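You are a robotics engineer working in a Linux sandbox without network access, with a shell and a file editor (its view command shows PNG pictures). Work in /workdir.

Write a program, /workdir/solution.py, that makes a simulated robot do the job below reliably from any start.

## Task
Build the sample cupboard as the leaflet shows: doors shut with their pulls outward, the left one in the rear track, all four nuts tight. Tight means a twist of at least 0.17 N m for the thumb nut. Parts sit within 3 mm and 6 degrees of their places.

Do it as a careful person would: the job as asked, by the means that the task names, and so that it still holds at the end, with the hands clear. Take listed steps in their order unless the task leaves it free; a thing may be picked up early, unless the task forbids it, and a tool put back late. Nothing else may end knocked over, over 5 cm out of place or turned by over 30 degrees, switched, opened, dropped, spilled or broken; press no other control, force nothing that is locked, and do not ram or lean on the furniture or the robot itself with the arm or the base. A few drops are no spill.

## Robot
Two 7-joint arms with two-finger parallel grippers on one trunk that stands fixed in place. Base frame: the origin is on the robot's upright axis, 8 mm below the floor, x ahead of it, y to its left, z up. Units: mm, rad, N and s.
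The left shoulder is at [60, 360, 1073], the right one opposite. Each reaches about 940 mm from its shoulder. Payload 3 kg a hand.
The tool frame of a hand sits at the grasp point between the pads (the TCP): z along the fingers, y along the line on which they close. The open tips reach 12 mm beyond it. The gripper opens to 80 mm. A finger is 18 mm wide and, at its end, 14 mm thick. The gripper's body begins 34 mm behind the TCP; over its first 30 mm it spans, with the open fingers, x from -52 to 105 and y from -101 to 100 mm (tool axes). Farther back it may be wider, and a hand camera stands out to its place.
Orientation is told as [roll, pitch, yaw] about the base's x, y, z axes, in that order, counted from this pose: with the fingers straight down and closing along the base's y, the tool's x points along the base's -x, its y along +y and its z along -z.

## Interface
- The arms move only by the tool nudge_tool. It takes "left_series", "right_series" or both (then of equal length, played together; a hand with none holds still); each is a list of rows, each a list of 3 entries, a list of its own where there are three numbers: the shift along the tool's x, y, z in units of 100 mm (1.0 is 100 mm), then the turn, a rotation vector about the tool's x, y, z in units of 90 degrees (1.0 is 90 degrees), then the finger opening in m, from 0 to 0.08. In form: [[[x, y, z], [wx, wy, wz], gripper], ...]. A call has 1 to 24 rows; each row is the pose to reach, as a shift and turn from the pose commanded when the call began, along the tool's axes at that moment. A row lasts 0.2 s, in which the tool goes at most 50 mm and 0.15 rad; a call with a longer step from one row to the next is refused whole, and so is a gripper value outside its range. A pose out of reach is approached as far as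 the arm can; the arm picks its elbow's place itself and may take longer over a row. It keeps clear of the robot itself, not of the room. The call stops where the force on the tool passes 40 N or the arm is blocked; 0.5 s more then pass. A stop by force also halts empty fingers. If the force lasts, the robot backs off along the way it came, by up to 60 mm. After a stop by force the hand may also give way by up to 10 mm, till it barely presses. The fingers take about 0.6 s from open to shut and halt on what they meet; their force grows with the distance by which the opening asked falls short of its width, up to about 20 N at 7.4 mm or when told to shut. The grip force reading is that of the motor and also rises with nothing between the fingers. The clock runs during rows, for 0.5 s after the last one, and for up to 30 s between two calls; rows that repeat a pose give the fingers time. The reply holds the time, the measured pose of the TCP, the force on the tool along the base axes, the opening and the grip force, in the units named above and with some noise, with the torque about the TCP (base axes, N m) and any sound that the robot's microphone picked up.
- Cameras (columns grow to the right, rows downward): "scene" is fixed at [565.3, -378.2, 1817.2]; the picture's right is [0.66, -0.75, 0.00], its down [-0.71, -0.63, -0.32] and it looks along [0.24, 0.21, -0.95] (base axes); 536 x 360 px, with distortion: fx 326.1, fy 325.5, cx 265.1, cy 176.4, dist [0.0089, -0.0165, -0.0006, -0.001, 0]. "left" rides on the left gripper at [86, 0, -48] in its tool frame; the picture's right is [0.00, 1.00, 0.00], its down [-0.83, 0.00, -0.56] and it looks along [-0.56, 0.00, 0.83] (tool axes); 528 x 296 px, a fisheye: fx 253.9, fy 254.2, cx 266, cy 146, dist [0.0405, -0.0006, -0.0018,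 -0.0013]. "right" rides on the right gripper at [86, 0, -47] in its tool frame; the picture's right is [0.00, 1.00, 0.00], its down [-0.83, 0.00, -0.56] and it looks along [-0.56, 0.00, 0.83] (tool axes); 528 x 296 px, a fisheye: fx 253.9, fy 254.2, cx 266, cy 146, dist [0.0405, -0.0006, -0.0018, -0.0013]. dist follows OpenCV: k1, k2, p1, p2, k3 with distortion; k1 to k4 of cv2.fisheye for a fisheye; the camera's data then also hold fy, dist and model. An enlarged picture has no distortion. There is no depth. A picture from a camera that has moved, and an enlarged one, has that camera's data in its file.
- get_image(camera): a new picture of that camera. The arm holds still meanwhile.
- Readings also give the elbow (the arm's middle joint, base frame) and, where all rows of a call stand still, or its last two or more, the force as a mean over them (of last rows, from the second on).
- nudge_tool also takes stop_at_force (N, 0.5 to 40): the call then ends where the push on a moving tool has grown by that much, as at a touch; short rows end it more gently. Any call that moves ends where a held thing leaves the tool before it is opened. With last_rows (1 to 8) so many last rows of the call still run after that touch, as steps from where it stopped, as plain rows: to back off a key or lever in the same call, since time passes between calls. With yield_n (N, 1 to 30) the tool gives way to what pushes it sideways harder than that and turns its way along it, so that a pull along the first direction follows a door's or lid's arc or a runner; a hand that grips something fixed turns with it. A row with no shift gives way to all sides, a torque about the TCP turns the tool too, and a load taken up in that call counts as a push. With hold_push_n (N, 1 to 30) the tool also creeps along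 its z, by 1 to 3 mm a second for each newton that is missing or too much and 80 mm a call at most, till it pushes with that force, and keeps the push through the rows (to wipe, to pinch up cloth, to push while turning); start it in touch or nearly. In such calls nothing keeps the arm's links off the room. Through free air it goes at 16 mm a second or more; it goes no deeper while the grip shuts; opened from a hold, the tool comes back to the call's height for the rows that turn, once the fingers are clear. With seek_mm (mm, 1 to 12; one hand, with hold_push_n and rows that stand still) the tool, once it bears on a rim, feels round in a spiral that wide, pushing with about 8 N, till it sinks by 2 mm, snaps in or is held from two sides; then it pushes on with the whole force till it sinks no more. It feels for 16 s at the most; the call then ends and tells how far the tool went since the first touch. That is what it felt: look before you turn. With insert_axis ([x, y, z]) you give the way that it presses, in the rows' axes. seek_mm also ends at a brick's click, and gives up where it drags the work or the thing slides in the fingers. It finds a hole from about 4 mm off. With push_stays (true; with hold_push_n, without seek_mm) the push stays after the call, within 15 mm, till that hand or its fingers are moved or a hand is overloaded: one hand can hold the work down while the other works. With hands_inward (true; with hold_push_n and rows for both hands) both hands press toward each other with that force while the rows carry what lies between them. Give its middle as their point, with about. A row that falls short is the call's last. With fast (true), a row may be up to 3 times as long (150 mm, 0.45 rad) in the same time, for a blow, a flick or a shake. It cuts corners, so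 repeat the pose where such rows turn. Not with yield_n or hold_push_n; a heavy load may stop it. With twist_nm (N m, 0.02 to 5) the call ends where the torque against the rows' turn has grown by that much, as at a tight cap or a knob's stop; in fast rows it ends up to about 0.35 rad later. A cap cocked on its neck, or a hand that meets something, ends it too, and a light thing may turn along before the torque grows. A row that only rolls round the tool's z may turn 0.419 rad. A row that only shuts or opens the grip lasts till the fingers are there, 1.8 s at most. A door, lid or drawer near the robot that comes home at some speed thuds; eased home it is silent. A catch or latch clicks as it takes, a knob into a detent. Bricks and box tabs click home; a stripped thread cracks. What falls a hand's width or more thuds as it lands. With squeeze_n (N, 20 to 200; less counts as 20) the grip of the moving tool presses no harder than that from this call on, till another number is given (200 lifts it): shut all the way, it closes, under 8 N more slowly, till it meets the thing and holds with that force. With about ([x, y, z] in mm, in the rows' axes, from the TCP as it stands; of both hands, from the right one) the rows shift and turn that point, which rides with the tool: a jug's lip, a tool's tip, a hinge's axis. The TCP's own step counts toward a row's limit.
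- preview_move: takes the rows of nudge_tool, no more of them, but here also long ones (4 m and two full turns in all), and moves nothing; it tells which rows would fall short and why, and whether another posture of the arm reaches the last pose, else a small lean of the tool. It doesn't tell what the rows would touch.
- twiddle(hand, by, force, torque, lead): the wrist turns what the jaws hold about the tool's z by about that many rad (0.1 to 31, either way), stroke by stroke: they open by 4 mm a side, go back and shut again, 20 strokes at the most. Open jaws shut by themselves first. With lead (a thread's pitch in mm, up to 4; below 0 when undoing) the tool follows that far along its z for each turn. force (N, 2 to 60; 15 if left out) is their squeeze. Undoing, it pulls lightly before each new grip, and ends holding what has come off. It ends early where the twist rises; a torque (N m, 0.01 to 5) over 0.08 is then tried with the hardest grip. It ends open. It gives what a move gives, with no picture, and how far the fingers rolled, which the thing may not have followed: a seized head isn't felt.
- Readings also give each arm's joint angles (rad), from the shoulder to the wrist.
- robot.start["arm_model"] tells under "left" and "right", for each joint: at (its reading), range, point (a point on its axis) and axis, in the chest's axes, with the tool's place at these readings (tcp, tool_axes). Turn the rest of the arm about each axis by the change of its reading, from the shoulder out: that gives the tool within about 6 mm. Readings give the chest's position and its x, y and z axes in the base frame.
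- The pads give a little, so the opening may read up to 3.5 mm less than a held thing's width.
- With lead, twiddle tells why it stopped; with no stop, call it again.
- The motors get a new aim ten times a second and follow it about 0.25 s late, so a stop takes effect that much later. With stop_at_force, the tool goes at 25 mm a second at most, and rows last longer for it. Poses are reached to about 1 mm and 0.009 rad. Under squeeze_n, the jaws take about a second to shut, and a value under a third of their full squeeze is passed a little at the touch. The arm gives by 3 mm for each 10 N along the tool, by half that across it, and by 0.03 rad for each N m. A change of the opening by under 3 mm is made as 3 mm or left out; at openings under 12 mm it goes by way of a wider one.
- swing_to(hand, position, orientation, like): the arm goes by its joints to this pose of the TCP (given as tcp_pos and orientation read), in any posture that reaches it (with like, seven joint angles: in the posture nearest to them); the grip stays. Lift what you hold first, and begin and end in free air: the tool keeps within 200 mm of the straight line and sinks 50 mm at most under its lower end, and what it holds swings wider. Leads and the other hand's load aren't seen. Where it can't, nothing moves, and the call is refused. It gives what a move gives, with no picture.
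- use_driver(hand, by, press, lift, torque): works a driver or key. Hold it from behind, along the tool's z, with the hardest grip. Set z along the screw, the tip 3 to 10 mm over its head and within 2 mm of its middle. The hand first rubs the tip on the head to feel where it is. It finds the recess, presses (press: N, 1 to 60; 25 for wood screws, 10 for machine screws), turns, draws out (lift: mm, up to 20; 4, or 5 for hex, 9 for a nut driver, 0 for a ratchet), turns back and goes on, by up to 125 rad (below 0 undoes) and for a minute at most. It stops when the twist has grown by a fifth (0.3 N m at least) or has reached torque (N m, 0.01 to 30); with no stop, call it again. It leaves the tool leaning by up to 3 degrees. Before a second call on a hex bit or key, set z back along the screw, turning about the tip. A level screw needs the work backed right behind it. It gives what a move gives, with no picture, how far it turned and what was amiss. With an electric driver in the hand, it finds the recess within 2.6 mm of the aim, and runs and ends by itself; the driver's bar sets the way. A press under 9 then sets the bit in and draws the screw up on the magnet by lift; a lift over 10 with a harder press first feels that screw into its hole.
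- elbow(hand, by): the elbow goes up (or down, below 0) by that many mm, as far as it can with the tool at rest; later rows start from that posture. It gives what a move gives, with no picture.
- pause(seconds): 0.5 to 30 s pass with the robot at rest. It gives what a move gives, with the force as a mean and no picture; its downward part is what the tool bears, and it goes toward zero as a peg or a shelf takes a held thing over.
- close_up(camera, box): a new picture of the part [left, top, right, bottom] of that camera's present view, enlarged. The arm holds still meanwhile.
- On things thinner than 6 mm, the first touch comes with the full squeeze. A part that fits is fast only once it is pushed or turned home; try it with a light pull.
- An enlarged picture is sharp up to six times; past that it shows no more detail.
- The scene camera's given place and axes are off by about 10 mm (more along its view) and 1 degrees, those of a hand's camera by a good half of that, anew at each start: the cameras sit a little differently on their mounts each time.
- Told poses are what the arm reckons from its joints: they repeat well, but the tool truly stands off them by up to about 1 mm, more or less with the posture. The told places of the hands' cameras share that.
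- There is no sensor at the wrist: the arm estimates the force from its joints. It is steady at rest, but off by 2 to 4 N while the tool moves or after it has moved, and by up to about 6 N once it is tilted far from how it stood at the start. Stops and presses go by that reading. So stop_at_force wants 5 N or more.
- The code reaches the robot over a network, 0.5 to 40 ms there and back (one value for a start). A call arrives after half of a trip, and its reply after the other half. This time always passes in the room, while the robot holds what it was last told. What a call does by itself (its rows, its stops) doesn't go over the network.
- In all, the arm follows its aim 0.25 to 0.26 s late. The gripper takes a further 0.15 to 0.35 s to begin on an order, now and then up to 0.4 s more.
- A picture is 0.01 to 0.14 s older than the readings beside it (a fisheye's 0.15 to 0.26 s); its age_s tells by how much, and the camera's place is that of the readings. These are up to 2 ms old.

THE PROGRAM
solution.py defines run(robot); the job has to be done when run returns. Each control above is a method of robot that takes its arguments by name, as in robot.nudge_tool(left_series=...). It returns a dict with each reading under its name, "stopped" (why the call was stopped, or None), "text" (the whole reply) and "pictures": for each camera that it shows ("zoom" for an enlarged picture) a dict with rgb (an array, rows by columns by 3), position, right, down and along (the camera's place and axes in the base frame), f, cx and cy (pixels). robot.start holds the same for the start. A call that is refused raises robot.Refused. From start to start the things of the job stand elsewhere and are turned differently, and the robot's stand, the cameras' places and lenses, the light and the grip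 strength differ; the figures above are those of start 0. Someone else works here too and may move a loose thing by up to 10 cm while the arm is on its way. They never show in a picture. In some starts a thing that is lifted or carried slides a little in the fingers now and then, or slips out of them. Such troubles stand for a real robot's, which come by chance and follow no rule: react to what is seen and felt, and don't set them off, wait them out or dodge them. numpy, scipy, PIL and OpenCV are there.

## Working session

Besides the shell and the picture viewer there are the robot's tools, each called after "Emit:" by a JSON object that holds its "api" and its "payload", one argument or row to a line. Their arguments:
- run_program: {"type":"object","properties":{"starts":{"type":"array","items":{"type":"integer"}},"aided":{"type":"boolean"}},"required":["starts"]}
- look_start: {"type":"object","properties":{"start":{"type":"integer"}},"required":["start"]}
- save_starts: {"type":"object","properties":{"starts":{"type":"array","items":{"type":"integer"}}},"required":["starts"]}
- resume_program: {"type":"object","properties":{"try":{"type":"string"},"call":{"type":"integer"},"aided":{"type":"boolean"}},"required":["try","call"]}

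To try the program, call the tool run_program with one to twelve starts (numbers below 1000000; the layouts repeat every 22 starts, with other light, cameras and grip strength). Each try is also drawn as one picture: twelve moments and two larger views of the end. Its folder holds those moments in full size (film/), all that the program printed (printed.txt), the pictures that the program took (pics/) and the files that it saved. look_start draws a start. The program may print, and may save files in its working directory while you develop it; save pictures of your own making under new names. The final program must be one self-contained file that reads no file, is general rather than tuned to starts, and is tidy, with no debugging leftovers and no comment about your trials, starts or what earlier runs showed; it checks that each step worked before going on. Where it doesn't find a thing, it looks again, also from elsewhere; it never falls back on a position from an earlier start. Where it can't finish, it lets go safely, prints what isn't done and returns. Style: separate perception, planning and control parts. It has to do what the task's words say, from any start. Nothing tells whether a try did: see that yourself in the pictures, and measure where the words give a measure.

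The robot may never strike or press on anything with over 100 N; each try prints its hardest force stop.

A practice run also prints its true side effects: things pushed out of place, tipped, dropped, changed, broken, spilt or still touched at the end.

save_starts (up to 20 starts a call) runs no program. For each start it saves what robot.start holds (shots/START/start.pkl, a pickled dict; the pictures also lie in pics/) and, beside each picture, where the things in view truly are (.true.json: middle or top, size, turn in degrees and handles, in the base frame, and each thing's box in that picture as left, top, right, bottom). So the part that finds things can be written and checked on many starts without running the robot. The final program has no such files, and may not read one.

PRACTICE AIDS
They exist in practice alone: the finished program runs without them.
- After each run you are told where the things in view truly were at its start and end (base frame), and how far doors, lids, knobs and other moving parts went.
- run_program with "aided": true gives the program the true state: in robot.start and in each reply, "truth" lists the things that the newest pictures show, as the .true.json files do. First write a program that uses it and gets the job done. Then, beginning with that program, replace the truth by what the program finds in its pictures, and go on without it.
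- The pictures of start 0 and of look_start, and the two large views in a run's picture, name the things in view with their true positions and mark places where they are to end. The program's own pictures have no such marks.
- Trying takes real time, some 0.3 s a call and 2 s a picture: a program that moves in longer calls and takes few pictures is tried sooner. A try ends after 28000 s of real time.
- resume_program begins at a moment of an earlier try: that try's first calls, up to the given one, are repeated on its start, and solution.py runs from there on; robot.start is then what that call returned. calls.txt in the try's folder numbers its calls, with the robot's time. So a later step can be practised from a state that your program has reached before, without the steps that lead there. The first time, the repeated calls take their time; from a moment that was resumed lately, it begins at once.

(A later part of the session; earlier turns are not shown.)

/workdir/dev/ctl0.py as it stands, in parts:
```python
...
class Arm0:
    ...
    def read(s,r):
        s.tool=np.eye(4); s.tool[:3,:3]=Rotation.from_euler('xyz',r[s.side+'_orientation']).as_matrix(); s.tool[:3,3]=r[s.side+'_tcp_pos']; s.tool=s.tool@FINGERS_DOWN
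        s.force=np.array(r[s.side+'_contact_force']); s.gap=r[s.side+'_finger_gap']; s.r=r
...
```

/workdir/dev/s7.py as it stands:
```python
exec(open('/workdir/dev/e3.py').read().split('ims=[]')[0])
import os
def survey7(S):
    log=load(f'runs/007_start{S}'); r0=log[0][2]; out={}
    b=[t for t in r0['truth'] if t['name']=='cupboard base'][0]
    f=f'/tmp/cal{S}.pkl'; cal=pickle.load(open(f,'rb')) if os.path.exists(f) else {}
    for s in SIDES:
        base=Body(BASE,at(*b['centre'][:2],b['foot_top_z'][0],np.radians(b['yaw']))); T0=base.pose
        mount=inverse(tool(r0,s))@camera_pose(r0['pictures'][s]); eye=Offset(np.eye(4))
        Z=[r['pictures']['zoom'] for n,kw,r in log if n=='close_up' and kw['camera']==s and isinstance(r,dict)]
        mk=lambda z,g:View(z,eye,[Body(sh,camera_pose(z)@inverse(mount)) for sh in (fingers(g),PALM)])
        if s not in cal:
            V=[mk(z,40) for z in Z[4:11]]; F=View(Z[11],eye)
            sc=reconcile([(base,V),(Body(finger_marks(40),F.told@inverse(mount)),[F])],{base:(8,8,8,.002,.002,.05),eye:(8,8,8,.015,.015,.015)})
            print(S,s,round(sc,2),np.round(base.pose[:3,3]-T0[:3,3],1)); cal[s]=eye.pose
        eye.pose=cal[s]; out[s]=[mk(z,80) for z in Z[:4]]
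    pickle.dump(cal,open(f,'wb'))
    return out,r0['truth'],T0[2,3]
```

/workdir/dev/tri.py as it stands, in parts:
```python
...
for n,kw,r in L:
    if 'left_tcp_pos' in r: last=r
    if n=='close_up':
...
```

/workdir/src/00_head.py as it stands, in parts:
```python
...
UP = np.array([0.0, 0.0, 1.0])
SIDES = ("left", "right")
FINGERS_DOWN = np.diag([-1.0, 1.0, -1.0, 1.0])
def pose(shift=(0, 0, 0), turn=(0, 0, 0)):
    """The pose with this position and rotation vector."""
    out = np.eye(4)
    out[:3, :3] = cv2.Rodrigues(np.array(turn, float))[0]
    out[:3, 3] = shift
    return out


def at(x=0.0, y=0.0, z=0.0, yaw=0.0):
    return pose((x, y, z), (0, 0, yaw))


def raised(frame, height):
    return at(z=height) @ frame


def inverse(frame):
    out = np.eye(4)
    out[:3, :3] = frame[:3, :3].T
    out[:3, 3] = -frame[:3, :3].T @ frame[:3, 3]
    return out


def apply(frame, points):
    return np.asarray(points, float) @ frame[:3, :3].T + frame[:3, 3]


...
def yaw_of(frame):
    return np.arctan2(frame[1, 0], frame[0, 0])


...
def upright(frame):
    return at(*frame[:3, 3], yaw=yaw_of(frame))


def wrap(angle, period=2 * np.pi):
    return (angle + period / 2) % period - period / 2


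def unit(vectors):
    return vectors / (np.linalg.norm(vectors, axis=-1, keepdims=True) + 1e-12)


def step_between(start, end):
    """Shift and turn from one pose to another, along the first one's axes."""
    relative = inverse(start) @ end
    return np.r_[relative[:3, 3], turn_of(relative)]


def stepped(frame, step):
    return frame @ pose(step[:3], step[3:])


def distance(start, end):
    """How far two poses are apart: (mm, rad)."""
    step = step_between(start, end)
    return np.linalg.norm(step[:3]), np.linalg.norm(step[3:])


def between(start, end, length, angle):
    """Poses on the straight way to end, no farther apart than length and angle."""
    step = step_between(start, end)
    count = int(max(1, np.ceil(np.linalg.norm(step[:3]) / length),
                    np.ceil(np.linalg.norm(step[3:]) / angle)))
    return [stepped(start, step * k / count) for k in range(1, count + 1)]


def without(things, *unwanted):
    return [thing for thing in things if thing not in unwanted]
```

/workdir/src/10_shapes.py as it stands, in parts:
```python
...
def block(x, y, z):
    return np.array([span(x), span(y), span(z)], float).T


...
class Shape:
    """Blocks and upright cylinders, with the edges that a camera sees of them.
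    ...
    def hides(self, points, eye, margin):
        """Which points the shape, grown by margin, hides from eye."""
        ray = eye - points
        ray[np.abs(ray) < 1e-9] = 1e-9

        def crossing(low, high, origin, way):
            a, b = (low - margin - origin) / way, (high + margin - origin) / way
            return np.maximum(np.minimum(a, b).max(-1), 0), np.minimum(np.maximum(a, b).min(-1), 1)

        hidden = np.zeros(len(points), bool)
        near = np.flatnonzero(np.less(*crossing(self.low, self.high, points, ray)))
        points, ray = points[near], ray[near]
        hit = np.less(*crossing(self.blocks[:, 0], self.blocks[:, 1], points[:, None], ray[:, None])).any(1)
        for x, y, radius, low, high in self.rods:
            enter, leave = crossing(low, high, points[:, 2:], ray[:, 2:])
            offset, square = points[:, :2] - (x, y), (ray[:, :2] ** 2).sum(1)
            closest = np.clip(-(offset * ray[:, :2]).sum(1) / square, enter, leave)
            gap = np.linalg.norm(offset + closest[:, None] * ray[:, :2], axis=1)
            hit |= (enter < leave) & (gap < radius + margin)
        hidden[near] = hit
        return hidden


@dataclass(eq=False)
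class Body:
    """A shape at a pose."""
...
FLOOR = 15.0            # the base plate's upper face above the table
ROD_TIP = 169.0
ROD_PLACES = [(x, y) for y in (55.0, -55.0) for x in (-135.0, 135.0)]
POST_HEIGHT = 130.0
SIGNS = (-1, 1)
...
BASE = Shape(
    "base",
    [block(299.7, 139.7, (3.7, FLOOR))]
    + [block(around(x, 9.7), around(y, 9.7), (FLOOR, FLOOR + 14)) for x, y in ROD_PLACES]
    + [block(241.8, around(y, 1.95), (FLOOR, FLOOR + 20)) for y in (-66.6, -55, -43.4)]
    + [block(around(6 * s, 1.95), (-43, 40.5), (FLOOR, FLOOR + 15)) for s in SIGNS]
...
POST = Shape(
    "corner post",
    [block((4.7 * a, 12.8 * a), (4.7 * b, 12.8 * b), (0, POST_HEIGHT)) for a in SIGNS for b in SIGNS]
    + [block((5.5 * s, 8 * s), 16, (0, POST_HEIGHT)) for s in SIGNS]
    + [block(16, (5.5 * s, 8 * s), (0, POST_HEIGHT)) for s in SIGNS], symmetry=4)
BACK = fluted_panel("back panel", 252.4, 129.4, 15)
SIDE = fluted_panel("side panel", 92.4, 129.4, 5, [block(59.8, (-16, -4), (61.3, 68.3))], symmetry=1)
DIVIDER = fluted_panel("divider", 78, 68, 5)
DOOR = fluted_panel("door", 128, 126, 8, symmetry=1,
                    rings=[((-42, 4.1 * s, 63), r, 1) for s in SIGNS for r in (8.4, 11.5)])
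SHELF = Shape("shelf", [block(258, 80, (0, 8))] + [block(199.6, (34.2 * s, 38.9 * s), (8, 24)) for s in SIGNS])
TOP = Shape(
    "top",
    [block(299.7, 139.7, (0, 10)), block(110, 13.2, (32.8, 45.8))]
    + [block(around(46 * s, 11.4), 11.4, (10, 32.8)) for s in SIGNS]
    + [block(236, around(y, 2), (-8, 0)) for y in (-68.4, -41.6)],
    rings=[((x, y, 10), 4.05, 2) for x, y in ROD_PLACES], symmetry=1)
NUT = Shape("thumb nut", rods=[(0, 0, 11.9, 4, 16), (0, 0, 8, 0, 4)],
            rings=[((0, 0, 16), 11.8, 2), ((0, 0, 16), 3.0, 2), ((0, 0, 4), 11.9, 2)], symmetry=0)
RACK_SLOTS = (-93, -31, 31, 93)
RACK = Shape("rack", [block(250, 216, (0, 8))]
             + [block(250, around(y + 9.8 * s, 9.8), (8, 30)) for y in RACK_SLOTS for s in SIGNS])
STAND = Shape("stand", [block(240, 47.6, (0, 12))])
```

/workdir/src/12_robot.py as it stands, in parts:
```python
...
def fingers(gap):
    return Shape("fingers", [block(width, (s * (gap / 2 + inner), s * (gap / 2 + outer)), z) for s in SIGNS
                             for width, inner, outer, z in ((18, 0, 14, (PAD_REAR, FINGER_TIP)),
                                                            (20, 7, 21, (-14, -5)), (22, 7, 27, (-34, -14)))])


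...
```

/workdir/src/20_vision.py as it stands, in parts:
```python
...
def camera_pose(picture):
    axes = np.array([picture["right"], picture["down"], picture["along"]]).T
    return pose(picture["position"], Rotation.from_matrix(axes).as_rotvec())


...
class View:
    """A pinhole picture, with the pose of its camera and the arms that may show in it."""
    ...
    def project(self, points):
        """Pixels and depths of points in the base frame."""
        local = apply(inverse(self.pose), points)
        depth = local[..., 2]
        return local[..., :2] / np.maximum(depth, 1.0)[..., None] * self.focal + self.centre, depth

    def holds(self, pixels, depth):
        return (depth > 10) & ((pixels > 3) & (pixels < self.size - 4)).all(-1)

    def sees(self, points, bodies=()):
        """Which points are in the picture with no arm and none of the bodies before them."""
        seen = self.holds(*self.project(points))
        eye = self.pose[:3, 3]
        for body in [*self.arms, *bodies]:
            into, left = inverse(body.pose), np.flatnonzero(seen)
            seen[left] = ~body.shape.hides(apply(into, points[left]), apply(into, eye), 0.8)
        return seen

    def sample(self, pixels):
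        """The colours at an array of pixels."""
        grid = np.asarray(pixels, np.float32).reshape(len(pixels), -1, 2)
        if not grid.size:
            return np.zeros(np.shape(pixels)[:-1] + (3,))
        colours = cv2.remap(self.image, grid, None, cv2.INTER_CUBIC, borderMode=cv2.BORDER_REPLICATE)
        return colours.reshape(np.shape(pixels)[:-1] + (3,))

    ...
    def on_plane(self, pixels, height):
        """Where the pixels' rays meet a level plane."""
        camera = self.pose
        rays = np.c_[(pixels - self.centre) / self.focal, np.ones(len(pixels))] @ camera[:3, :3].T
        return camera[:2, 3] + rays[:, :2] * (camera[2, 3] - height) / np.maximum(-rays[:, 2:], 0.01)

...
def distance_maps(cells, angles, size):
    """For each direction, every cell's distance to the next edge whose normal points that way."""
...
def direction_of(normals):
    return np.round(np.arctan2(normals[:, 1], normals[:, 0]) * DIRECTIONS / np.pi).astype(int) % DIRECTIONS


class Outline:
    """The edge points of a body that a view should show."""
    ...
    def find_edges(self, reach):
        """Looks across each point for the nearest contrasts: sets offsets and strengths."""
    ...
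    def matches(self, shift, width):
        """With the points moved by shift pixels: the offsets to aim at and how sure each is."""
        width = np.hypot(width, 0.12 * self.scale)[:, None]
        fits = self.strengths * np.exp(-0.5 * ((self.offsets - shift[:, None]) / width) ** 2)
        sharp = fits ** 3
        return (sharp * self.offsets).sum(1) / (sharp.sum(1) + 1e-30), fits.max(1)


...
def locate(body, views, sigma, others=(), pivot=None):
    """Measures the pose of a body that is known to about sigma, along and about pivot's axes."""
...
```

View /tmp/a.png

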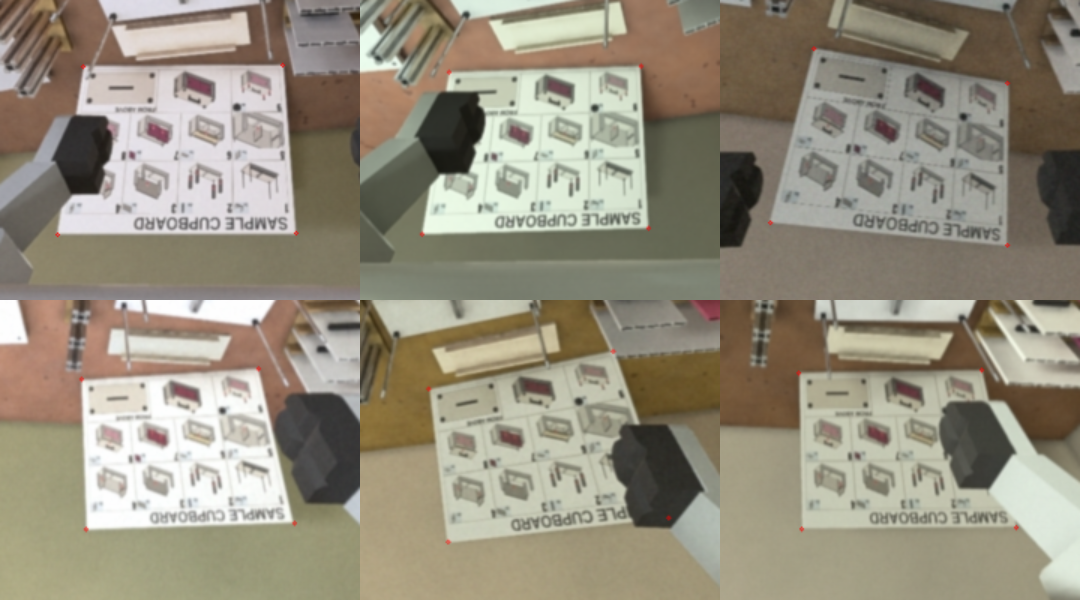

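```bash
cd /workdir && cat >> src/10_shapes.py <<'E'
LEAFLET = Shape("leaflet", [block(424, (0, 2), (0, 303))])

# The edges that tell a part's front from its back.
TELLTALES = {
    BASE: Shape("tracks", BASE.blocks[5:8]),
    SIDE: Shape("ledge", SIDE.blocks[1:]),
    DOOR: Shape("pull", [block(1, 1, (62, 63))], rings=DOOR.rings),
    TOP: Shape("rail", TOP.blocks[4:5]),
}
HALF_TURN = at(yaw=np.pi)

# How the kit comes: each group's first member carries the others.
RACKED = [Body(RACK, at()), Body(DIVIDER, at(0, RACK_SLOTS[0], 9)), Body(BACK, at(0, RACK_SLOTS[3], 9))] + [
    Body(shape, at(x, y, 9)) for shape, x in ((SIDE, 80), (DOOR, -62)) for y in RACK_SLOTS[1:3]]
STANDING = [Body(STAND, at())] + [Body(POST, at(x, 0, 12)) for x in (-90, -30, 30, 90)]
LEANING_LEAFLET = Body(LEAFLET, pose((0, 0, 2), (-np.pi / 6, 0, 0)))
TOP_ON_BATTENS = 14.0


E
python3 - <<'E'
s=open('/workdir/src/10_shapes.py').read()
s=s.replace('(0, 12))])\n\n\nLEAFLET','(0, 12))])\nLEAFLET')
open('/workdir/src/10_shapes.py','w').write(s)
E
cat > src/30_search.py <<'E'
# ======================================================================
# Perception: finding things on the table
# ======================================================================

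CELL = 3.0
CHART_CORNER = np.array([240.0, -900.0])
CHART_SIZE = np.array([330, 600])
ON_TABLE = (4, 4, 1.5, 0.002, 0.002, 0.03)      # sigma of a thing that a chart has shown
SEEN = 0.5                                      # the least score of a thing that is there


class Chart:
    """The edges of several views, laid on level planes above the table."""

    def __init__(self, views, table):
        self.views, self.table = views, table
        self.layer = cache(self._layer)

    def edges(self, height):
        """The edge points and their normals, were they all at this height."""
        points, normals = [], []
        for view in self.views:
            pixels, angles = view.edges
            here = view.on_plane(pixels, self.table + height)
            ahead = view.on_plane(pixels + np.c_[-np.sin(angles), np.cos(angles)], self.table + height)
            inside = ((here > CHART_CORNER) & (here < CHART_CORNER + CELL * (CHART_SIZE - 1))).all(1)
            points.append(here[inside])
            normals.append(unit((ahead - here)[inside, ::-1] * (1, -1)))
        return np.concatenate(points), np.concatenate(normals)

    def _layer(self, height):
        """For each direction and cell, how much nearer an edge is than usual thereabouts."""
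        points, normals = self.edges(height)
        cells = np.round((points - CHART_CORNER) / CELL).astype(int)
        distances = np.float32(distance_maps(cells, np.arctan2(normals[:, 1], normals[:, 0]), CHART_SIZE))
        return np.int16([near - 0.7 * cv2.blur(near, (15, 15)) for near in 100 / (1 + (distances / 1.3) ** 2)])

    def search(self, group, count, period=2 * np.pi):
        """The likeliest places of a group of bodies, by the level edges that show from above."""
        points, normals = level_edges(group)
        pad = int(np.linalg.norm(points[:, :2], axis=1).max() / CELL) + 2
        layers = {z: np.pad(self.layer(z), ((0, 0), (pad, pad), (pad, pad))) for z in set(points[:, 2])}
        width, length = CHART_SIZE
        best, yaws = np.zeros((length, width), np.int16), np.zeros((length, width))
        for yaw in np.linspace(0, period, int(period * pad / 2.5) + 1, endpoint=False):
            shifts = np.round(apply(at(yaw=yaw), points)[:, :2] / CELL).astype(int) + pad
            total = np.zeros_like(best)
            for (x, y), k, z in zip(shifts, direction_of(apply(at(yaw=yaw), normals)), points[:, 2]):
                total += layers[z][k, y:y + length, x:x + width]
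            yaws[total > best] = yaw
            best = np.maximum(best, total)
        places = []
        for _ in range(count):
            y, x = np.unravel_index(best.argmax(), best.shape)
            places.append(at(*(CHART_CORNER + CELL * np.array([x, y])), self.table, yaws[y, x]))
            cv2.circle(best, (int(x), int(y)), 5, 0, -1)
        return places

    def lines(self, angle, inside):
        """Offsets along a direction, and how long a stretch of edge crosses it at each."""
        points, normals = inside
        ahead, aside = np.array([np.cos(angle), np.sin(angle)]), np.array([-np.sin(angle), np.cos(angle)])
        points = points[np.abs(normals @ aside) < 0.15]
        offsets = np.arange(-1300.0, 1300.0, CELL)
        filled = np.histogram2d(points @ ahead, points @ aside, (offsets, offsets[::3]))[0] > 0
        return offsets[1:-1], 3 * CELL * (filled[1:] | filled[:-1]).sum(1)

    def table_corner(self, corners):
        """The table's front left corner, x pointing to its back; corners are those of things on it."""
        points, normals = self.edges(0)

        def fronts(angle):
            offsets, lengths = self.lines(angle, (points, normals))
            room = apply(at(yaw=-angle), corners)[:, 0].min() - offsets
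            return offsets, lengths * ((room > 0) & (room < 150))

        angle = max(np.arange(-0.5, 0.5, 0.004), key=lambda angle: fronts(angle)[1].max())
        offsets, lengths = fronts(angle)
        nearest, leftmost = apply(at(yaw=-angle), corners)[:, 0].min(), apply(at(yaw=-angle), corners)[:, 1].max()
        front = max(offsets[lengths > max(400, 0.7 * lengths.max())], default=nearest)
        behind = points @ (np.cos(angle), np.sin(angle)) > front
        offsets, lengths = self.lines(angle + np.pi / 2, (points[behind], normals[behind]))
        lengths = lengths * ((offsets > leftmost + 50) & (offsets < leftmost + 300))
        left = min(offsets[lengths > max(180, 0.7 * lengths.max())], default=leftmost + 100)
        return at(yaw=angle) @ at(front, left, self.table)


def level_edges(group):
    """About a hundred points on the group's level edges that show from above, with their normals."""
    points = np.concatenate([apply(body.pose, body.shape.edges[0]) for body in group])
    tangents = np.concatenate([body.shape.edges[1] @ body.pose[:3, :3].T for body in group])
    keep = (np.abs(tangents[:, 2]) < 0.05) & (points[:, 2] > 0.5)
    for body in group:
        into = inverse(body.pose)
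        keep &= ~body.shape.hides(apply(into, points + UP), apply(into, 1e6 * UP), 0.1)
    points, tangents = points[keep], tangents[keep]
    points[:, 2] = 2 * np.round(points[:, 2] / 2)
    chosen = np.random.default_rng(0).permutation(len(points))[:140]
    return points[chosen], np.cross(tangents[chosen], UP)


def best_views(body, views, count=2):
    """The views that show most of a body."""
    probes = apply(body.pose, (body.shape.corners + body.shape.middle) / 2)
    worth = {view: view.sees(probes).mean() ** 2 * view.focal / np.linalg.norm(view.pose[:3, 3] - body.middle)
             for view in views}
    return [view for view in sorted(views, key=worth.get, reverse=True)[:count] if worth[view] > 0]


def confirm(shape, frames, views, sigma=ON_TABLE, others=()):
    """Measures a shape near each of some poses; the best fit comes first."""
    bodies = [Body(shape, frame) for frame in frames]
    fits = [locate(body, best_views(body, views), sigma, others) for body in bodies]
    return sorted(fits, key=lambda fit: -fit.score)


def facing_evidence(body, views, others=()):
    """Above zero where the body's front is as supposed, below zero where it is turned round."""
    evidence = 0.0
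    for sign, frame in ((1, body.pose), (-1, body.pose @ HALF_TURN)):
        for view in views:
            outline = Outline(Body(TELLTALES[body.shape], frame), view, without(others, body))
            if len(outline):
                outline.find_edges(4)
                into = inverse(frame)
                open_ = ~body.shape.hides(apply(into, outline.points), apply(into, view.pose[:3, 3]), -0.1)
                found = outline.matches(np.zeros(len(outline)), 0.9)[1]
                evidence += sign * ((found - 0.35) * outline.count ** -0.5)[open_].sum()
    return evidence


def find_base(views, table):
    """The base, in views of a camera that isn't calibrated yet, over a table of about that height."""
    places = [place for level in (table - 20, table, table + 20)
              for place in Chart(views, level).search([Body(BASE, at())], 2)]
    fit = confirm(BASE, places + [place @ HALF_TURN for place in places], views, (6, 6, 8, 0.012, 0.012, 0.03))[0]
    return Body(BASE, upright(fit.pose)) if fit.score > SEEN else None


def find_group(chart, group, others=()):
    """The bodies of a group that comes together, or None where one of them isn't seen."""
    best, found = SEEN - 0.1, None
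    for place in chart.search(group, 3):
        bodies = [Body(body.shape, place @ body.pose) for body in group]
        scores = []
        for body in reversed(bodies):
            fit = confirm(body.shape, [body.pose], chart.views, others=without([*bodies, *others], body))[0]
            body.pose = fit.pose
            scores.append(fit.score)
        if (np.mean(scores) + min(scores)) / 2 > best:
            best, found = (np.mean(scores) + min(scores)) / 2, bodies
    return found


def find_nuts(chart, count, others):
    """Up to so many nuts on the table, apart from the other bodies."""
    nuts = []
    for fit in confirm(NUT, chart.search([Body(NUT, at())], 30, 0), chart.views, (3, 3, 1, 1e-3, 1e-3, 1e-3), others):
        nut = Body(NUT, fit.pose)
        if len(nuts) < count and fit.score > SEEN - 0.1 and clearance([nut], [*nuts, *others]) > -2:
            nuts.append(nut)
    return nuts


E
cat > src/14_solids.py <<'E'
class Solids:
    """The solids of some bodies as rounded boxes, for measuring clearances."""

    def __init__(self, bodies):
        self.centres = np.concatenate([apply(b.pose, b.shape.solids.mean(1)) for b in bodies])
        self.axes = np.concatenate([np.broadcast_to(b.pose[:3, :3].T, (len(b.shape.solids), 3, 3)) for b in bodies])
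        self.radii = np.concatenate([b.shape.rounding for b in bodies])
        sizes = np.concatenate([b.shape.solids[:, 1] - b.shape.solids[:, 0] for b in bodies])
        self.halves = sizes / 2 - self.radii[:, None]
        self.reach = (np.abs(self.axes) * self.halves[:, :, None]).sum(1) + self.radii[:, None]

    def nearest(self, chosen, points):
        """The point of each chosen box that is nearest to a point."""
        axes, centres, halves = self.axes[chosen], self.centres[chosen], self.halves[chosen]
        local = np.einsum("nij,nj->ni", axes, points - centres).clip(-halves, halves)
        return centres + np.einsum("nij,ni->nj", axes, local)

    def clearance(self, other, enough=40.0):
        """The least gap to the other solids, below zero where they overlap, and enough at the most."""
        apart = np.abs(self.centres[:, None] - other.centres) - self.reach[:, None] - other.reach
        mine, theirs = np.nonzero((apart < enough).all(2))
        if not len(mine):
            return enough
        there = other.centres[theirs]
        for _ in range(3):
            here = self.nearest(mine, there)
            there = other.nearest(theirs, here)
        crossed = np.cross(self.axes[mine][:, :, None], other.axes[theirs][:, None]).reshape(-1, 9, 3)
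        ways = np.concatenate([self.axes[mine], other.axes[theirs], crossed, (there - here)[:, None]], axis=1)
        ways = unit(ways + 1e-6 * UP)
        gaps = np.abs(np.einsum("nkj,nj->nk", ways, other.centres[theirs] - self.centres[mine]))
        for solids, chosen in ((self, mine), (other, theirs)):
            gaps -= (np.abs(ways @ solids.axes[chosen].transpose(0, 2, 1)) * solids.halves[chosen][:, None]).sum(2)
            gaps -= solids.radii[chosen][:, None]
        return min(enough, gaps.max(1).min())


def clearance(bodies, others, enough=40.0):
    return Solids(bodies).clearance(Solids(others), enough) if bodies and others else enough


E
cat > dev/t1.py <<'E'
exec(open('/workdir/dev/s7.py').read())
NAMES={'cupboard base':BASE,'corner post':POST,'back panel':BACK,'side panel':SIDE,'sliding door':DOOR,'divider panel':DIVIDER,'lipped shelf':SHELF,'cupboard top':TOP,'thumb nut':NUT}
def check(bodies,truth):
    return [int(min([np.linalg.norm(b.middle-t['centre']) for b in bodies if b.shape is NAMES[t['name']]],default=999)+.5) for t in truth if t['name'] in NAMES]
if __name__=='__main__':
  for S in map(int,sys.argv[1:]):
    V,truth,z=survey7(S); t=time.time(); out=[]
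    for s in SIDES:
        keep=V[s][0].offset.pose; V[s][0].offset.pose=np.eye(4); b=find_base(V[s][:3],745); V[s][0].offset.pose=keep
        out.append(b and (check([b],truth)[0],round(np.degrees(yaw_of(b.pose))-truth[0]['yaw'])))
    t1=time.time()-t
    views=V['left'][:3]+V['right'][:3]; chart=Chart(views,z); B=[]
    for g in ([Body(BASE,at())],RACKED,STANDING,[Body(SHELF,at())],[Body(TOP,at(z=14))]): B+=find_group(chart,g,B) or []
    B+=find_nuts(chart,4,B)
    wide=Chart(V['left']+V['right'],z); c=wide.table_corner(np.concatenate([b.corners for b in B]))
    L=find_group(Chart([V['left'][3],V['right'][3]],z),[LEANING_LEAFLET],B)
    sc=[int(10*confirm(b.shape,[b.pose],views,others=without(B,b))[0].score) for b in B]
    print(S,out,check(B,truth),''.join(map(str,sc)),np.round([facing_evidence(b,views,B) for b in B if b.shape in TELLTALES]),np.round([*c[:2,3],np.degrees(yaw_of(c))]),L and L[0].pose[:2,3].round(),'%.0f %.0f s'%(t1,time.time()-t))
E
(python3 dev/t1.py 0 1 2 3 4 5 & python3 dev/t1.py 6 7 8 9 10; wait)
```

```text
6 [(19, 0), (5, 0)] [3, 2, 2, 4, 4, 2, 2, 3, 2, 4, 25, 2, 5, 53, 5, 5] 6869899967788668766 [47. 18.  5. 12. 10. -5.] [320. 735.   8.] [830. 152.] 6 16 s
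7 [(14, -1), (5, 0)] [3, 4, 4, 5, 6, 16, 8, 1, 3, 2, 1, 999, 6, 2, 3, 3] 789987998888879887 [83. 15. 12. 15. 17.  7.] [291. 655.  13.] [ 501. -249.] 7 16 s
8 [(11, 0), (10, 0)] [6, 5, 6, 7, 8, 18, 14, 2, 14, 2, 3, 999, 7, 2, 2, 2] 669677988887879876 [43.  7.  7. 18.  5. -2.] [497. 682.   2.] [ 269. -338.] 7 17 s
9 [(11, 0), (18, -1)] [4, 3, 13, 8, 3, 999, 999, 999, 999, 999, 999, 5, 1, 5, 3, 3] 566676688886 [66. -5.] [576. 167.  -4.] [583. 217.] 7 15 s
10 [(7, 1), (11, 0)] [3, 3, 3, 3, 5, 3, 2, 4, 1, 4, 4, 6, 8, 0, 3, 4] 7888878887787869888 [63. 24.  7. 14.  3.  6.] [348. 703.  11.] [ 264. -290.] 6 16 s
0 [(6, 0), (12, 0)] [5, 4, 3, 4, 5, 55, 8, 10, 57, 52, 62, 999, 5, 1, 78, 3] 645737277877889666 [85.  5.  3. -3.  1.  7.] [558. 550.  -1.] [ 264. -318.] 7 16 s
1 [(13, -1), (8, 0)] [3, 2, 3, 1, 2, 1, 1, 3, 2, 3, 15, 999, 2, 155, 2, 2] 768777777888888880 [74. 11.  4. 12.  1.  0.] [555. 580.  -4.] [943. -24.] 6 16 s
2 [(11, 0), (11, 0)] [3, 6, 6, 5, 5, 375, 146, 416, 168, 430, 328, 2, 5, 2, 1, 1] 7453643479877868766 [50.  4.  0. -1. -1.  2.] [541. 317.  -1.] [ 560. -362.] 7 16 s
3 [(10, 0), (10, -1)] [3, 2, 1, 2, 1, 7, 7, 6, 8, 6, 7, 4, 11, 5, 5, 78] 6798889898889558856 [40. 12.  6. 10.  5.  2.] [367. 813.  13.] [ 613. -296.] 6 16 s
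4 [(15, 1), (7, 0)] [3, 4, 4, 5, 6, 2, 1, 2, 2, 4, 2, 4, 1, 1, 2, 145] 7788898887787787806 [69. 12.  5. 18.  6.  1.] [544. 604. -11.] [ 510. -165.] 6 16 s
5 [(9, 1), (12, 0)] [2, 3, 2, 2, 2, 3, 2, 3, 2, 3, 17, 3, 5, 2, 2, 2] 7788997777787788876 [60. 23. 14. 11.  6. -8.] [545. 463. -14.] [ 500. -214.] 6 16 s
```

```bash
cd /workdir && cat > src/16_cupboard.py <<'E'
# ======================================================================
# The cupboard and the workplace
# ======================================================================


class Trouble(Exception):
    """A step didn't work out."""


class Dropped(Trouble):
    """The held part has left the fingers."""


@dataclass(eq=False)
class Seat:
    """A part's place on the base.

    depth is how far the part goes down in its close fit, and posts are the seats
    of the posts whose slots guide it.
    """
    name: str
    shape: Shape
    pose: np.ndarray
    depth: float
    posts: tuple = ()


CORNERS = ("rear left", "rear right", "front left", "front right")
POST_SEATS = [Seat(f"{name} post", POST, at(x + 0.3 * np.sign(x), y + 0.3 * np.sign(y), FLOOR), 14)
              for name, (x, y) in zip(CORNERS, ROD_PLACES)]
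BACK_SEAT = Seat("back panel", BACK, at(0, 55, FLOOR), POST_HEIGHT, tuple(POST_SEATS[:2]))
SIDE_SEATS = [Seat("left side panel", SIDE, at(-135, 0, FLOOR, np.pi / 2), POST_HEIGHT, tuple(POST_SEATS[::2])),
              Seat("right side panel", SIDE, at(135, 0, FLOOR, -np.pi / 2), POST_HEIGHT, tuple(POST_SEATS[1::2]))]
DIVIDER_SEAT = Seat("divider", DIVIDER, at(0, -0.8, FLOOR, np.pi / 2), 15)
SHELF_SEAT = Seat("shelf", SHELF, at(0, 0, FLOOR + 68.3), POST_HEIGHT - 68.3)
DOOR_SEATS = [Seat("left door", DOOR, at(-57.8, -49.2, FLOOR), 20),
              Seat("right door", DOOR, at(57.8, -60.8, FLOOR, np.pi), 20)]
TOP_SEAT = Seat("top", TOP, at(0, 0, FLOOR + POST_HEIGHT), ROD_TIP - FLOOR - POST_HEIGHT)
NUT_SEATS = [Seat(f"{name} nut", NUT, at(x, y, FLOOR + POST_HEIGHT + 10), TOP_SEAT.depth - 10)
             for name, (x, y) in zip(CORNERS, ROD_PLACES)]
WALL_SEATS = [*POST_SEATS, BACK_SEAT, *SIDE_SEATS]
STEPS = [POST_SEATS, [BACK_SEAT], SIDE_SEATS, [DIVIDER_SEAT], [SHELF_SEAT],
         DOOR_SEATS[:1], DOOR_SEATS[1:], [TOP_SEAT], NUT_SEATS]

TABLE = Shape("table", [block((0, 900), (-2500, 0), (-40, 0))])
WALL = Shape("wall", [block((-900, 900), (0, 100), (-700, 1200))])


class Scene:
    """What is known of the things on the table."""

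    def __init__(self, base):
        self.base = base
        self.table = base.pose[2, 3]
        self.corner = None      # the table's front left corner
        self.fixtures = []      # things that are no part of the cupboard
        self.loose = []         # parts that are still to go in
        self.fitted = {}        # the part in each seat

    @property
    def cupboard(self):
        return [self.base, *self.fitted.values()]

    @property
    def things(self):
        return [*self.cupboard, *self.loose, *self.fixtures]

    @property
    def obstacles(self):
        room = [] if self.corner is None else [Body(TABLE, self.corner), Body(WALL, self.corner)]
        return self.things + room

    def spare(self, shape):
        return [part for part in self.loose if part.shape is shape]

    def move_cupboard(self, frame):
        """Takes note that the base, with all that is on it, stands at frame."""
        shift = frame @ inverse(self.base.pose)
        for body in self.cupboard:
            body.pose = shift @ body.pose

    def place_of(self, seat):
        """The pose in which a part goes down into its seat."""
        place = self.base.pose @ seat.pose
        if not seat.posts:
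            return place
        mouths = []
        for post in (self.fitted[post_seat] for post_seat in seat.posts):
            slots = [(10.4 * x, 10.4 * y, POST_HEIGHT) for x, y in ((1, 0), (0, 1), (-1, 0), (0, -1))]
            mouths.append(min(apply(inverse(place) @ post.pose, slots), key=lambda mouth: abs(mouth[0])))
        middle, run = np.mean(mouths, axis=0), mouths[1] - mouths[0]
        return place @ at(*middle[:2], yaw=np.arctan(run[1] / run[0]))


E
cat > src/40_plan.py <<'E'
# ======================================================================
# Planning: reach and free ways
# ======================================================================

FULL_STRETCH = 711.0    # shoulder to wrist, a little short of the straight arm
TRAVEL_GAP = 10.0       # kept to the things on the way
ARM_GAP = 25.0          # kept between the arms


def along(point, axis):
    """A pose at a point whose z is the axis."""
    side = unit(np.cross(axis, (0.3, 0.5, 0.8)))
    frame = pose(point)
    frame[:3, :3] = np.array([side, np.cross(axis, side), axis]).T
    return frame


def hand_bodies(tool, gap):
    return [Body(shape, tool) for shape in (fingers(round(gap)), PALM, CAMERA)]


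class Posture:
    """How an arm stands, elbow up, to hold its tool at a pose."""

    def __init__(self, arm, tool):
        self.arm, self.tool = arm, tool
        upper, lower = np.hypot(UPPER_ARM_LENGTH, ELBOW_OFFSET), np.hypot(FOREARM_LENGTH, ELBOW_OFFSET)
        axis = tool[:3, 2]
        flange = tool[:3, 3] - WRIST_TO_TCP * axis
        self.forearm = unit(flange - arm.shoulder)
        for _ in range(3):
            self.outward = unit(self.forearm - (self.forearm @ axis) * axis)
            self.wrist = flange - WRIST_OFFSET * self.outward
            self.stretch = np.linalg.norm(self.wrist - arm.shoulder)
            ahead = (self.wrist - arm.shoulder) / self.stretch
            above = unit(UP - ahead[2] * ahead)
            to_elbow = min(upper, (upper ** 2 - lower ** 2 + self.stretch ** 2) / (2 * self.stretch))
            rise = np.sqrt(max(0.0, upper ** 2 - to_elbow ** 2))
            dip = np.arctan2(rise, self.stretch - to_elbow) + np.arctan(ELBOW_OFFSET / FOREARM_LENGTH)
            self.forearm = np.cos(dip) * ahead - np.sin(dip) * above
        climb = np.arctan2(rise, to_elbow) + np.arctan(ELBOW_OFFSET / UPPER_ARM_LENGTH)
        self.upper_arm = np.cos(climb) * ahead + np.sin(climb) * above
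        self.bend = np.arctan2(self.forearm @ self.outward, self.forearm @ axis)
        self.roll = wrap(np.arctan2(self.outward @ tool[:3, 1], -self.outward @ tool[:3, 0]) - np.mean(arm.roll_range))
        self.spare_roll = np.ptp(arm.roll_range) / 2 - abs(self.roll)

    @property
    def strain(self):
        """Zero for an easy posture; infinite where the arm can't take it."""
        if not 290 < self.stretch < FULL_STRETCH or self.bend < 0.25 or self.spare_roll < 0.2:
            return np.inf
        return (max(0.0, self.stretch - 670) / 40) ** 2 + max(0.0, 0.6 - self.spare_roll) + max(0.0, 0.6 - self.bend)

    def bodies(self, gap):
        """The hand first, the upper arm last."""
        return hand_bodies(self.tool, gap) + [
            Body(WRIST, along(self.wrist, np.cross(self.outward, self.tool[:3, 2]))),
            Body(FOREARM, along(self.wrist, self.forearm)), Body(UPPER_ARM, along(self.arm.shoulder, self.upper_arm))]


class Space:
    """Where an arm can go with its fingers so far open and a load, given in the tool's frame."""

    def __init__(self, arm, obstacles, gap, load=None, other_arm=()):
        self.arm, self.gap, self.load = arm, gap, load
        self.obstacles = Solids(obstacles)
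        self.other_arm = Solids(other_arm) if other_arm else None

    def strain(self, tool, margin=TRAVEL_GAP):
        """The posture's strain; infinite where it comes nearer to a thing than margin."""
        posture = Posture(self.arm, tool)
        if posture.strain == np.inf:
            return np.inf
        bodies = ([Body(self.load.shape, tool @ self.load.pose)] if self.load else []) + posture.bodies(self.gap)
        if Solids(bodies[:-1]).clearance(self.obstacles, margin) < margin:
            return np.inf
        if self.other_arm and Solids(bodies).clearance(self.other_arm, ARM_GAP) < ARM_GAP:
            return np.inf
        return posture.strain

    def clear_above(self, tool, least=0.0):
        """The lowest pose, straight above tool by least or more, from which the arm can travel."""
        for height in least + np.arange(0.0, 200.0, 12.0):
            if self.strain(raised(tool, height), TRAVEL_GAP + 1) < np.inf:
                return raised(tool, height)
        return None

    def _way(self, stops):
        """Close poses through the stops, turning the way that the wrist allows; None if blocked."""
        frames = []
        for start, end in zip(stops, stops[1:]):
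            leg = between(start, end, 22, 0.07)
            rolls = [Posture(self.arm, frame).roll for frame in [start, *leg[::6], end]]
            extra = 2 * np.pi * np.round((np.unwrap(rolls)[-1] - rolls[-1]) / (2 * np.pi))
            if extra:
                shares = np.linspace(0, 1, 81)[1:]
                leg = [spun(stepped(start, step_between(start, end) * share), extra * share) for share in shares]
            frames += leg if max(distance(start, end)) > 1e-6 else []
        order = [frame for first in (3, 1, 2, 0) for frame in frames[first::4]]
        return frames if all(self.strain(frame) < np.inf for frame in order) else None

    def route(self, start, end):
        """A free way up, across and down, as a list of close poses; None if there is none."""
        def over(frame, height, pull):
            inward = unit((self.arm.shoulder - frame[:3, 3])[:2]) * pull
            near = Posture(self.arm, frame).stretch < 600
            return at(*(0 * inward if near else inward), height - frame[2, 3]) @ frame

        for rise, pull in sorted(itertools.product((0, 45, 90, 140, 200), (0, 30, 70)), key=sum):
            up, down = (over(frame, max(start[2, 3], end[2, 3]) + rise, pull) for frame in (start, end))
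            for turning_place in ([], [placed(up, down[:3, 3])], [placed(down, up[:3, 3])]):
                frames = self._way([start, up, *turning_place, down, end])
                if frames is not None:
                    return frames
        return None


# ======================================================================
# Planning: grasps
# ======================================================================

TILTS = (0.0, 0.15, -0.15, 0.3, -0.3, 0.45, -0.45, 0.6, -0.6)
LEANS = (0.0, 0.1, -0.1, 0.2, -0.2, 0.3, -0.3, 0.4, -0.4)
HOVER = 12.0            # how far over the rods a part waits to be measured
LOOKOUT = 55.0          # how far over a grasp the hand takes its last look


@dataclass
class Handling:
    """How a kind of part is taken.

    spots are where the pads' middle may go, best first, and yaws how the hand may be
    turned there. tilts are about the line on which the fingers close and stay in the
    grasp. leans are across it: they only add reach, and the part takes them on as it
    comes free after lift mm.
    """
    thickness: float
    opening: float
    spots: list
    lift: float
    yaws: tuple = (0.0, np.pi)
    tilts: tuple = TILTS
    leans: tuple = (0.0,)

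    def grasps(self):
        """(cost, spot, grasp): the tool's pose on the part is at(*spot) @ grasp."""
        for (rank, spot), yaw, tilt in itertools.product(enumerate(self.spots), self.yaws, self.tilts):
            grasp = at(yaw=yaw) @ pose(turn=(0, tilt, 0)) @ FINGERS_DOWN @ at(z=-PAD_MIDDLE)
            yield 0.1 * rank + 0.5 * abs(tilt) + 3 * tilt ** 2, spot, grasp


def panel_handling(shape, offsets):
    return Handling(8, 34, [(x, 0, shape.height - 8) for x in offsets], 34, leans=LEANS)


def even_turns(count):
    return tuple(2 * np.pi * k / count for k in range(count))


HANDLING = {
    BASE: Handling(14, 36, [(0, 0, FLOOR + 10)], 0, (np.pi / 2, -np.pi / 2), (0.0,)),
    POST: Handling(26, 46, [(0, 0, POST_HEIGHT - 7.5)], 60, even_turns(4)),
    BACK: panel_handling(BACK, (0, 30, -30)),
    SIDE: panel_handling(SIDE, (0, 15, -15)),
    DIVIDER: panel_handling(DIVIDER, (10, -10, 20, -20, 28, -28)),
    DOOR: panel_handling(DOOR, (0, 20, -20)),
    SHELF: Handling(5, 24, [(x, 36.5 * s, 22) for x in (0, 25, -25) for s in SIGNS], 40,
                    leans=LEANS + (0.5, -0.5)),
    TOP: Handling(14, 44, [(0, 0, 39.3)], 30),
    NUT: Handling(24, 42, [(0, 0, 10)], 30, even_turns(16), (0.0,)),
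}


@dataclass
class Transfer:
    """How an arm takes a part to a goal; grasp and pick are tool poses in the part's frame."""
    cost: float
    arm: object
    part: Body
    pick: np.ndarray
    grasp: np.ndarray
    goal: np.ndarray


def plan_transfer(arms, part, place, hover, obstacles, later=()):
    """The easiest way to bring a part down on a place from hover mm above it, or None.

    The hand also has to fit there beside the bodies that come later.
    """
    handling, others = HANDLING[part.shape], without(obstacles, part)
    goals = [place @ at(yaw=yaw) for yaw in even_turns(part.shape.symmetry or 8)]
    options = []
    for (cost, spot, turn), arm in itertools.product(handling.grasps(), arms):
        def strain(tool, height):
            return max(Posture(arm, tool).strain, Posture(arm, raised(tool, height)).strain)

        grasp = at(*spot) @ turn
        ends = [(strain(goal @ grasp, hover), goal) for goal in goals]
        if min(end[0] for end in ends) == np.inf:
            continue
        for lean in handling.leans:
            pick = at(*spot) @ pose(turn=(lean, 0, 0)) @ turn
            start = cost + 3 * abs(lean) + strain(part.pose @ pick, LOOKOUT)
            roll = Posture(arm, part.pose @ pick).roll
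            options += [Transfer(start + end + 0.03 * abs(roll - Posture(arm, goal @ grasp).roll) + 0.02 * abs(roll),
                                 arm, part, pick, grasp, goal) for end, goal in ends if start + end < np.inf]
    for option in sorted(options, key=lambda option: option.cost):
        if is_workable(option, hover, others, later):
            return option
    return None


def is_workable(transfer, hover, others, later):
    arm, part, handling = transfer.arm, transfer.part, HANDLING[transfer.part.shape]
    pick, put = part.pose @ transfer.pick, transfer.goal @ transfer.grasp
    if min(clearance(hand_bodies(part.pose @ tool, 0)[1:], [part]) for tool in (transfer.pick, transfer.grasp)) < 4:
        return False
    taking = Space(arm, others, handling.opening)
    leaving = Space(arm, [*others, *later], handling.opening)
    if any(space.strain(raised(tool, height), margin) == np.inf for height in (0, 15, 35, 55)
           for space, tool, margin in ((taking, pick, 2.0), (leaving, put, 1.0))):
        return False
    if part.shape is BASE:
        return True
    carrying = Space(arm, others, handling.thickness, Body(part.shape, inverse(transfer.grasp)))
    lifted = carrying.clear_above(pick, handling.lift)
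    return lifted is not None and carrying.route(lifted, raised(put, hover)) is not None


E
cat >> src/00_head.py <<'E'
def placed(frame, position):
    """The same orientation at another position."""
    return at(*(position - frame[:3, 3])) @ frame


def spun(frame, yaw):
    """The pose turned on the spot about the upright."""
    return placed(at(yaw=yaw) @ frame, frame[:3, 3])


E
cat > src/50_control.py <<'E'
# ======================================================================
# Control
# ======================================================================

ROW_LENGTH, ROW_ANGLE, ROWS_A_CALL = 45.0, 0.142, 20
WIDE_OPEN = 80.0


class Camera:
    """A hand's fisheye camera."""

    def __init__(self, picture, tool):
        self.mount = inverse(tool) @ camera_pose(picture)
        self.offset = Offset(np.eye(4))
        self.focal = picture["f"]
        self.centre = np.array([picture["cx"], picture["cy"]])
        self.distortion = np.r_[np.array(picture["dist"])[3::-1], 1.0]
        self.size = np.array(np.shape(picture["rgb"])[1::-1])

    def pose(self, tool):
        return tool @ self.mount @ self.offset.pose

    def pixels(self, tool, points):
        local = apply(inverse(self.pose(tool)), points)
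        angle = np.minimum(1.4, np.arctan2(np.linalg.norm(local[:, :2], axis=1), local[:, 2]))
        radius = self.focal * angle * np.polyval(self.distortion, angle ** 2)
        return self.centre + radius[:, None] * unit(local[:, :2])

    def would_see(self, tool, points, bodies):
        """Which points would be in the picture, with none of the bodies before them."""
        pixels = self.pixels(tool, points)
        seen = ((pixels > 4) & (pixels < self.size - 4)).all(1)
        return unhidden(points, seen, self.pose(tool)[:3, 3], [*hand_bodies(tool, WIDE_OPEN)[:2], *bodies])


class Link:
    """The robot's two arms; every reply updates the readings of both."""

    def __init__(self, robot):
        self.robot = robot
        self.arms = [Arm(self, side, robot.start) for side in SIDES]

    def other(self, arm):
        return without(self.arms, arm)[0]

    def call(self, control, **arguments):
        try:
            reply = getattr(self.robot, control)(**arguments)
        except self.robot.Refused as refusal:
            raise Trouble(f"the robot refused {control}: {refusal}") from refusal
        for arm in self.arms:
            arm.read(reply)
        return reply


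class Arm:
    """One arm: its readings, the pose last commanded, its camera and what it holds."""

    def __init__(self, link, side, start):
        self.link, self.side = link, side
        self.sign = 1 if side == "left" else -1
        self.part = self.hold = None
        self.read(start)
        self.aim, self.opening = self.tool, min(self.gap, WIDE_OPEN)
        self.at_rest = True
        model = start["arm_model"][side]
        self.shoulder = start["chest position"] + np.array(model["point"][0]) @ np.array(start["chest axes"])
        self.roll_range = model["range"][-1]
        self.camera = Camera(start["pictures"][side], self.tool)

    def read(self, reply):
        if f"{self.side}_tcp_pos" in reply:
            turn = Rotation.from_euler("xyz", reply[f"{self.side}_orientation"]).as_rotvec()
            self.stands_at(pose(reply[f"{self.side}_tcp_pos"], turn) @ FINGERS_DOWN)
            self.force = np.array(reply[f"{self.side}_contact_force"])
            self.moment = np.array(reply[f"{self.side}_moment"])
            self.gap = max(0.0, reply[f"{self.side}_finger_gap"])

    def stands_at(self, tool):
        self.tool = tool
        if self.part:
            self.part.pose = tool @ self.hold

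    @property
    def load(self):
        """What the hand holds, in the tool's frame."""
        return Body(self.part.shape, self.hold) if self.part else None

    def bodies(self, tool=None):
        """The arm and its load, as they stand or as they would with the tool elsewhere."""
        tool = self.tool if tool is None else tool
        return Posture(self, tool).bodies(self.gap) + ([Body(self.part.shape, tool @ self.hold)] if self.part else [])

    def follow(self, frames, **limits):
        """Leads the tool through the poses, one a row; tells whether it got to the end."""
        for first in range(0, len(frames), ROWS_A_CALL):
            batch = frames[first:first + ROWS_A_CALL]
            steps = [step_between(self.aim, frame) for frame in batch]
            rows = [[(step[:3] / 100).tolist(), (step[3:] / (np.pi / 2)).tolist(), self.opening / 1000] for step in steps]
            reply = self.link.call("nudge_tool", **{f"{self.side}_series": rows}, **limits)
            arrived = not reply["stopped"] and not any("out of reach" in key for key in reply)
            self.aim, self.at_rest = batch[-1] if arrived else self.tool, False
            if self.part and self.gap < HANDLING[self.part.shape].thickness / 2:
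                name, self.part = self.part.shape.name, None
                raise Dropped(f"the {name} slipped out of the fingers")
            if not arrived:
                return False
        return True

    def move(self, goal, row=ROW_LENGTH, **limits):
        return self.follow(between(self.aim, goal, row, ROW_ANGLE), **limits)

    def travel(self, frames):
        """Follows a route of close poses, as fast as rows allow but gently at both ends."""
        rows = [self.aim]
        for k, (frame, following) in enumerate(zip(frames, frames[1:])):
            length, angle = distance(rows[-1], following)
            if length > ROW_LENGTH or angle > ROW_ANGLE or k in (0, len(frames) - 2):
                rows.append(frame)
        return self.follow(rows[1:] + frames[-1:])

    def set_fingers(self, opening):
        """Opens or shuts the fingers and waits till they have stopped."""
        self.opening = opening
        self.follow([self.aim] * 3)
        for _ in range(4):
            before = self.gap
            if abs(self.gap - opening) < 3:
                return
            self.follow([self.aim])
            if abs(self.gap - before) < 0.5:
                return

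    def rest(self):
        if not self.at_rest:
            self.link.call("pause", seconds=0.7)
            for arm in self.link.arms:
                arm.at_rest = True

    def _close_up(self, box):
        for arm in self.link.arms:
            arm.rest()
        picture = self.link.call("close_up", camera=self.side, box=np.ravel(box).tolist())["pictures"]["zoom"]
        self.stands_at(camera_pose(picture) @ inverse(self.camera.mount))
        return picture

    def exact_tool(self):
        """The tool's pose as told with a picture, which is steadier than the readings."""
        self._close_up([self.camera.centre - 20, self.camera.centre + 20])
        return self.tool

    def look(self, *targets, offset=None):
        """An enlarged view of each set of points that lies before the camera."""
        views = []
        for points in targets:
            pixels = self.camera.pixels(self.tool, points)
            box = np.clip([pixels.min(0) - 4, pixels.max(0) + 4], 0, self.camera.size)
            if (box[1] - box[0]).min() >= 8:
                picture = self._close_up(box)
                arms = hand_bodies(self.tool, self.gap)[:2] + self.link.other(self).bodies()[:6]
                views.append(View(picture, offset or self.camera.offset, arms))
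        return views


E
python3 - <<'E'
s=open('/workdir/src/20_vision.py').read()
a=s.index('        seen = self.holds(*self.project(points))'); b=s.index('    def sample(')
s=s[:a]+'''        return unhidden(points, self.holds(*self.project(points)), self.pose[:3, 3], [*self.arms, *bodies])

'''+s[b:]
s=s.replace('''@dataclass(eq=False)
class Offset''','''def unhidden(points, seen, eye, bodies):
    """Narrows seen down to the points that none of the bodies hides from eye."""
    for body in bodies:
        into, left = inverse(body.pose), np.flatnonzero(seen)
        seen[left] = ~body.shape.hides(apply(into, points[left]), apply(into, eye), 0.8)
    return seen


@dataclass(eq=False)
class Offset''')
open('/workdir/src/20_vision.py','w').write(s)
s=open('/workdir/src/10_shapes.py').read()
s=s.replace('''        points, ray = points[near], ray[near]
''','''        if not len(near):
            return hidden
        points, ray = points[near], ray[near]
''')
open('/workdir/src/10_shapes.py','w').write(s)
import pickle
st=pickle.load(open('/workdir/shots/0/start.pkl','rb')); print({k:v for k,v in st['pictures']['left'].items() if k!='rgb'})
import numpy as np
for S in range(22):
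    st=pickle.load(open(f'/workdir/shots/{S}/start.pkl','rb')); print(S,np.round(st['left_tcp_pos']),np.round(st['right_tcp_pos']),end='; ')
E
```

```text
{'position': array([ 596.1,  139.2, 1092.8]), 'right': array([0., 1., 0.]), 'down': array([ 0.8268, -0.    ,  0.5625]), 'along': array([ 0.5625,  0.    , -0.8268]), 'f': 253.9, 'cx': 266.0, 'cy': 146.0, 'fy': 254.2, 'dist': array([ 0.0405, -0.0006, -0.0018, -0.0013]), 'model': 'fisheye', 'age_s': 0.218}
0 [ 682.  140. 1046.] [ 499. -222. 1052.]; 1 [666. 146. 982.] [ 588. -362. 1026.]; 2 [ 631.  293. 1028.] [ 504. -169. 1039.]; 3 [ 511.  449. 1062.] [481. -66. 993.]; 4 [ 542.  208. 1100.] [ 527. -308. 1014.]; 5 [ 661.  113. 1011.] [ 476. -436. 1033.]; 6 [ 527.  381. 1052.] [ 600.  -37. 1007.]; 7 [ 528.  325. 1086.] [ 680. -141. 1038.]; 8 [554. 401. 998.] [ 507. -108. 1013.]; 9 [ 595.  225. 1083.] [ 507. -309. 1020.]; 10 [481. 340. 995.] [ 511. -103. 1037.]; 11 [ 483.  405. 1001.] [ 409.  -33. 1058.]; 12 [ 575.  210. 1062.] [ 601. -336.  989.]; 13 [674. 172. 994.] [ 477. -239. 1035.]; 14 [551. 244. 983.] [ 592. -236. 1005.]; 15 [ 644.  177. 1016.] [ 479. -397. 1017.]; 16 [ 600.  118. 1039.] [ 416. -384. 1032.]; 17 [ 467.  254. 1013.] [ 518. -152.  987.]; 18 [ 542.  343. 1063.] [ 611. -219. 1059.]; 19 [ 653.  247. 1078.] [ 538. -274. 1079.]; 20 [ 267.  588. 1087.] [ 654. -156.  997.]; 21 [ 525.  264. 1000.] [ 508. -174. 1072.]; 
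```

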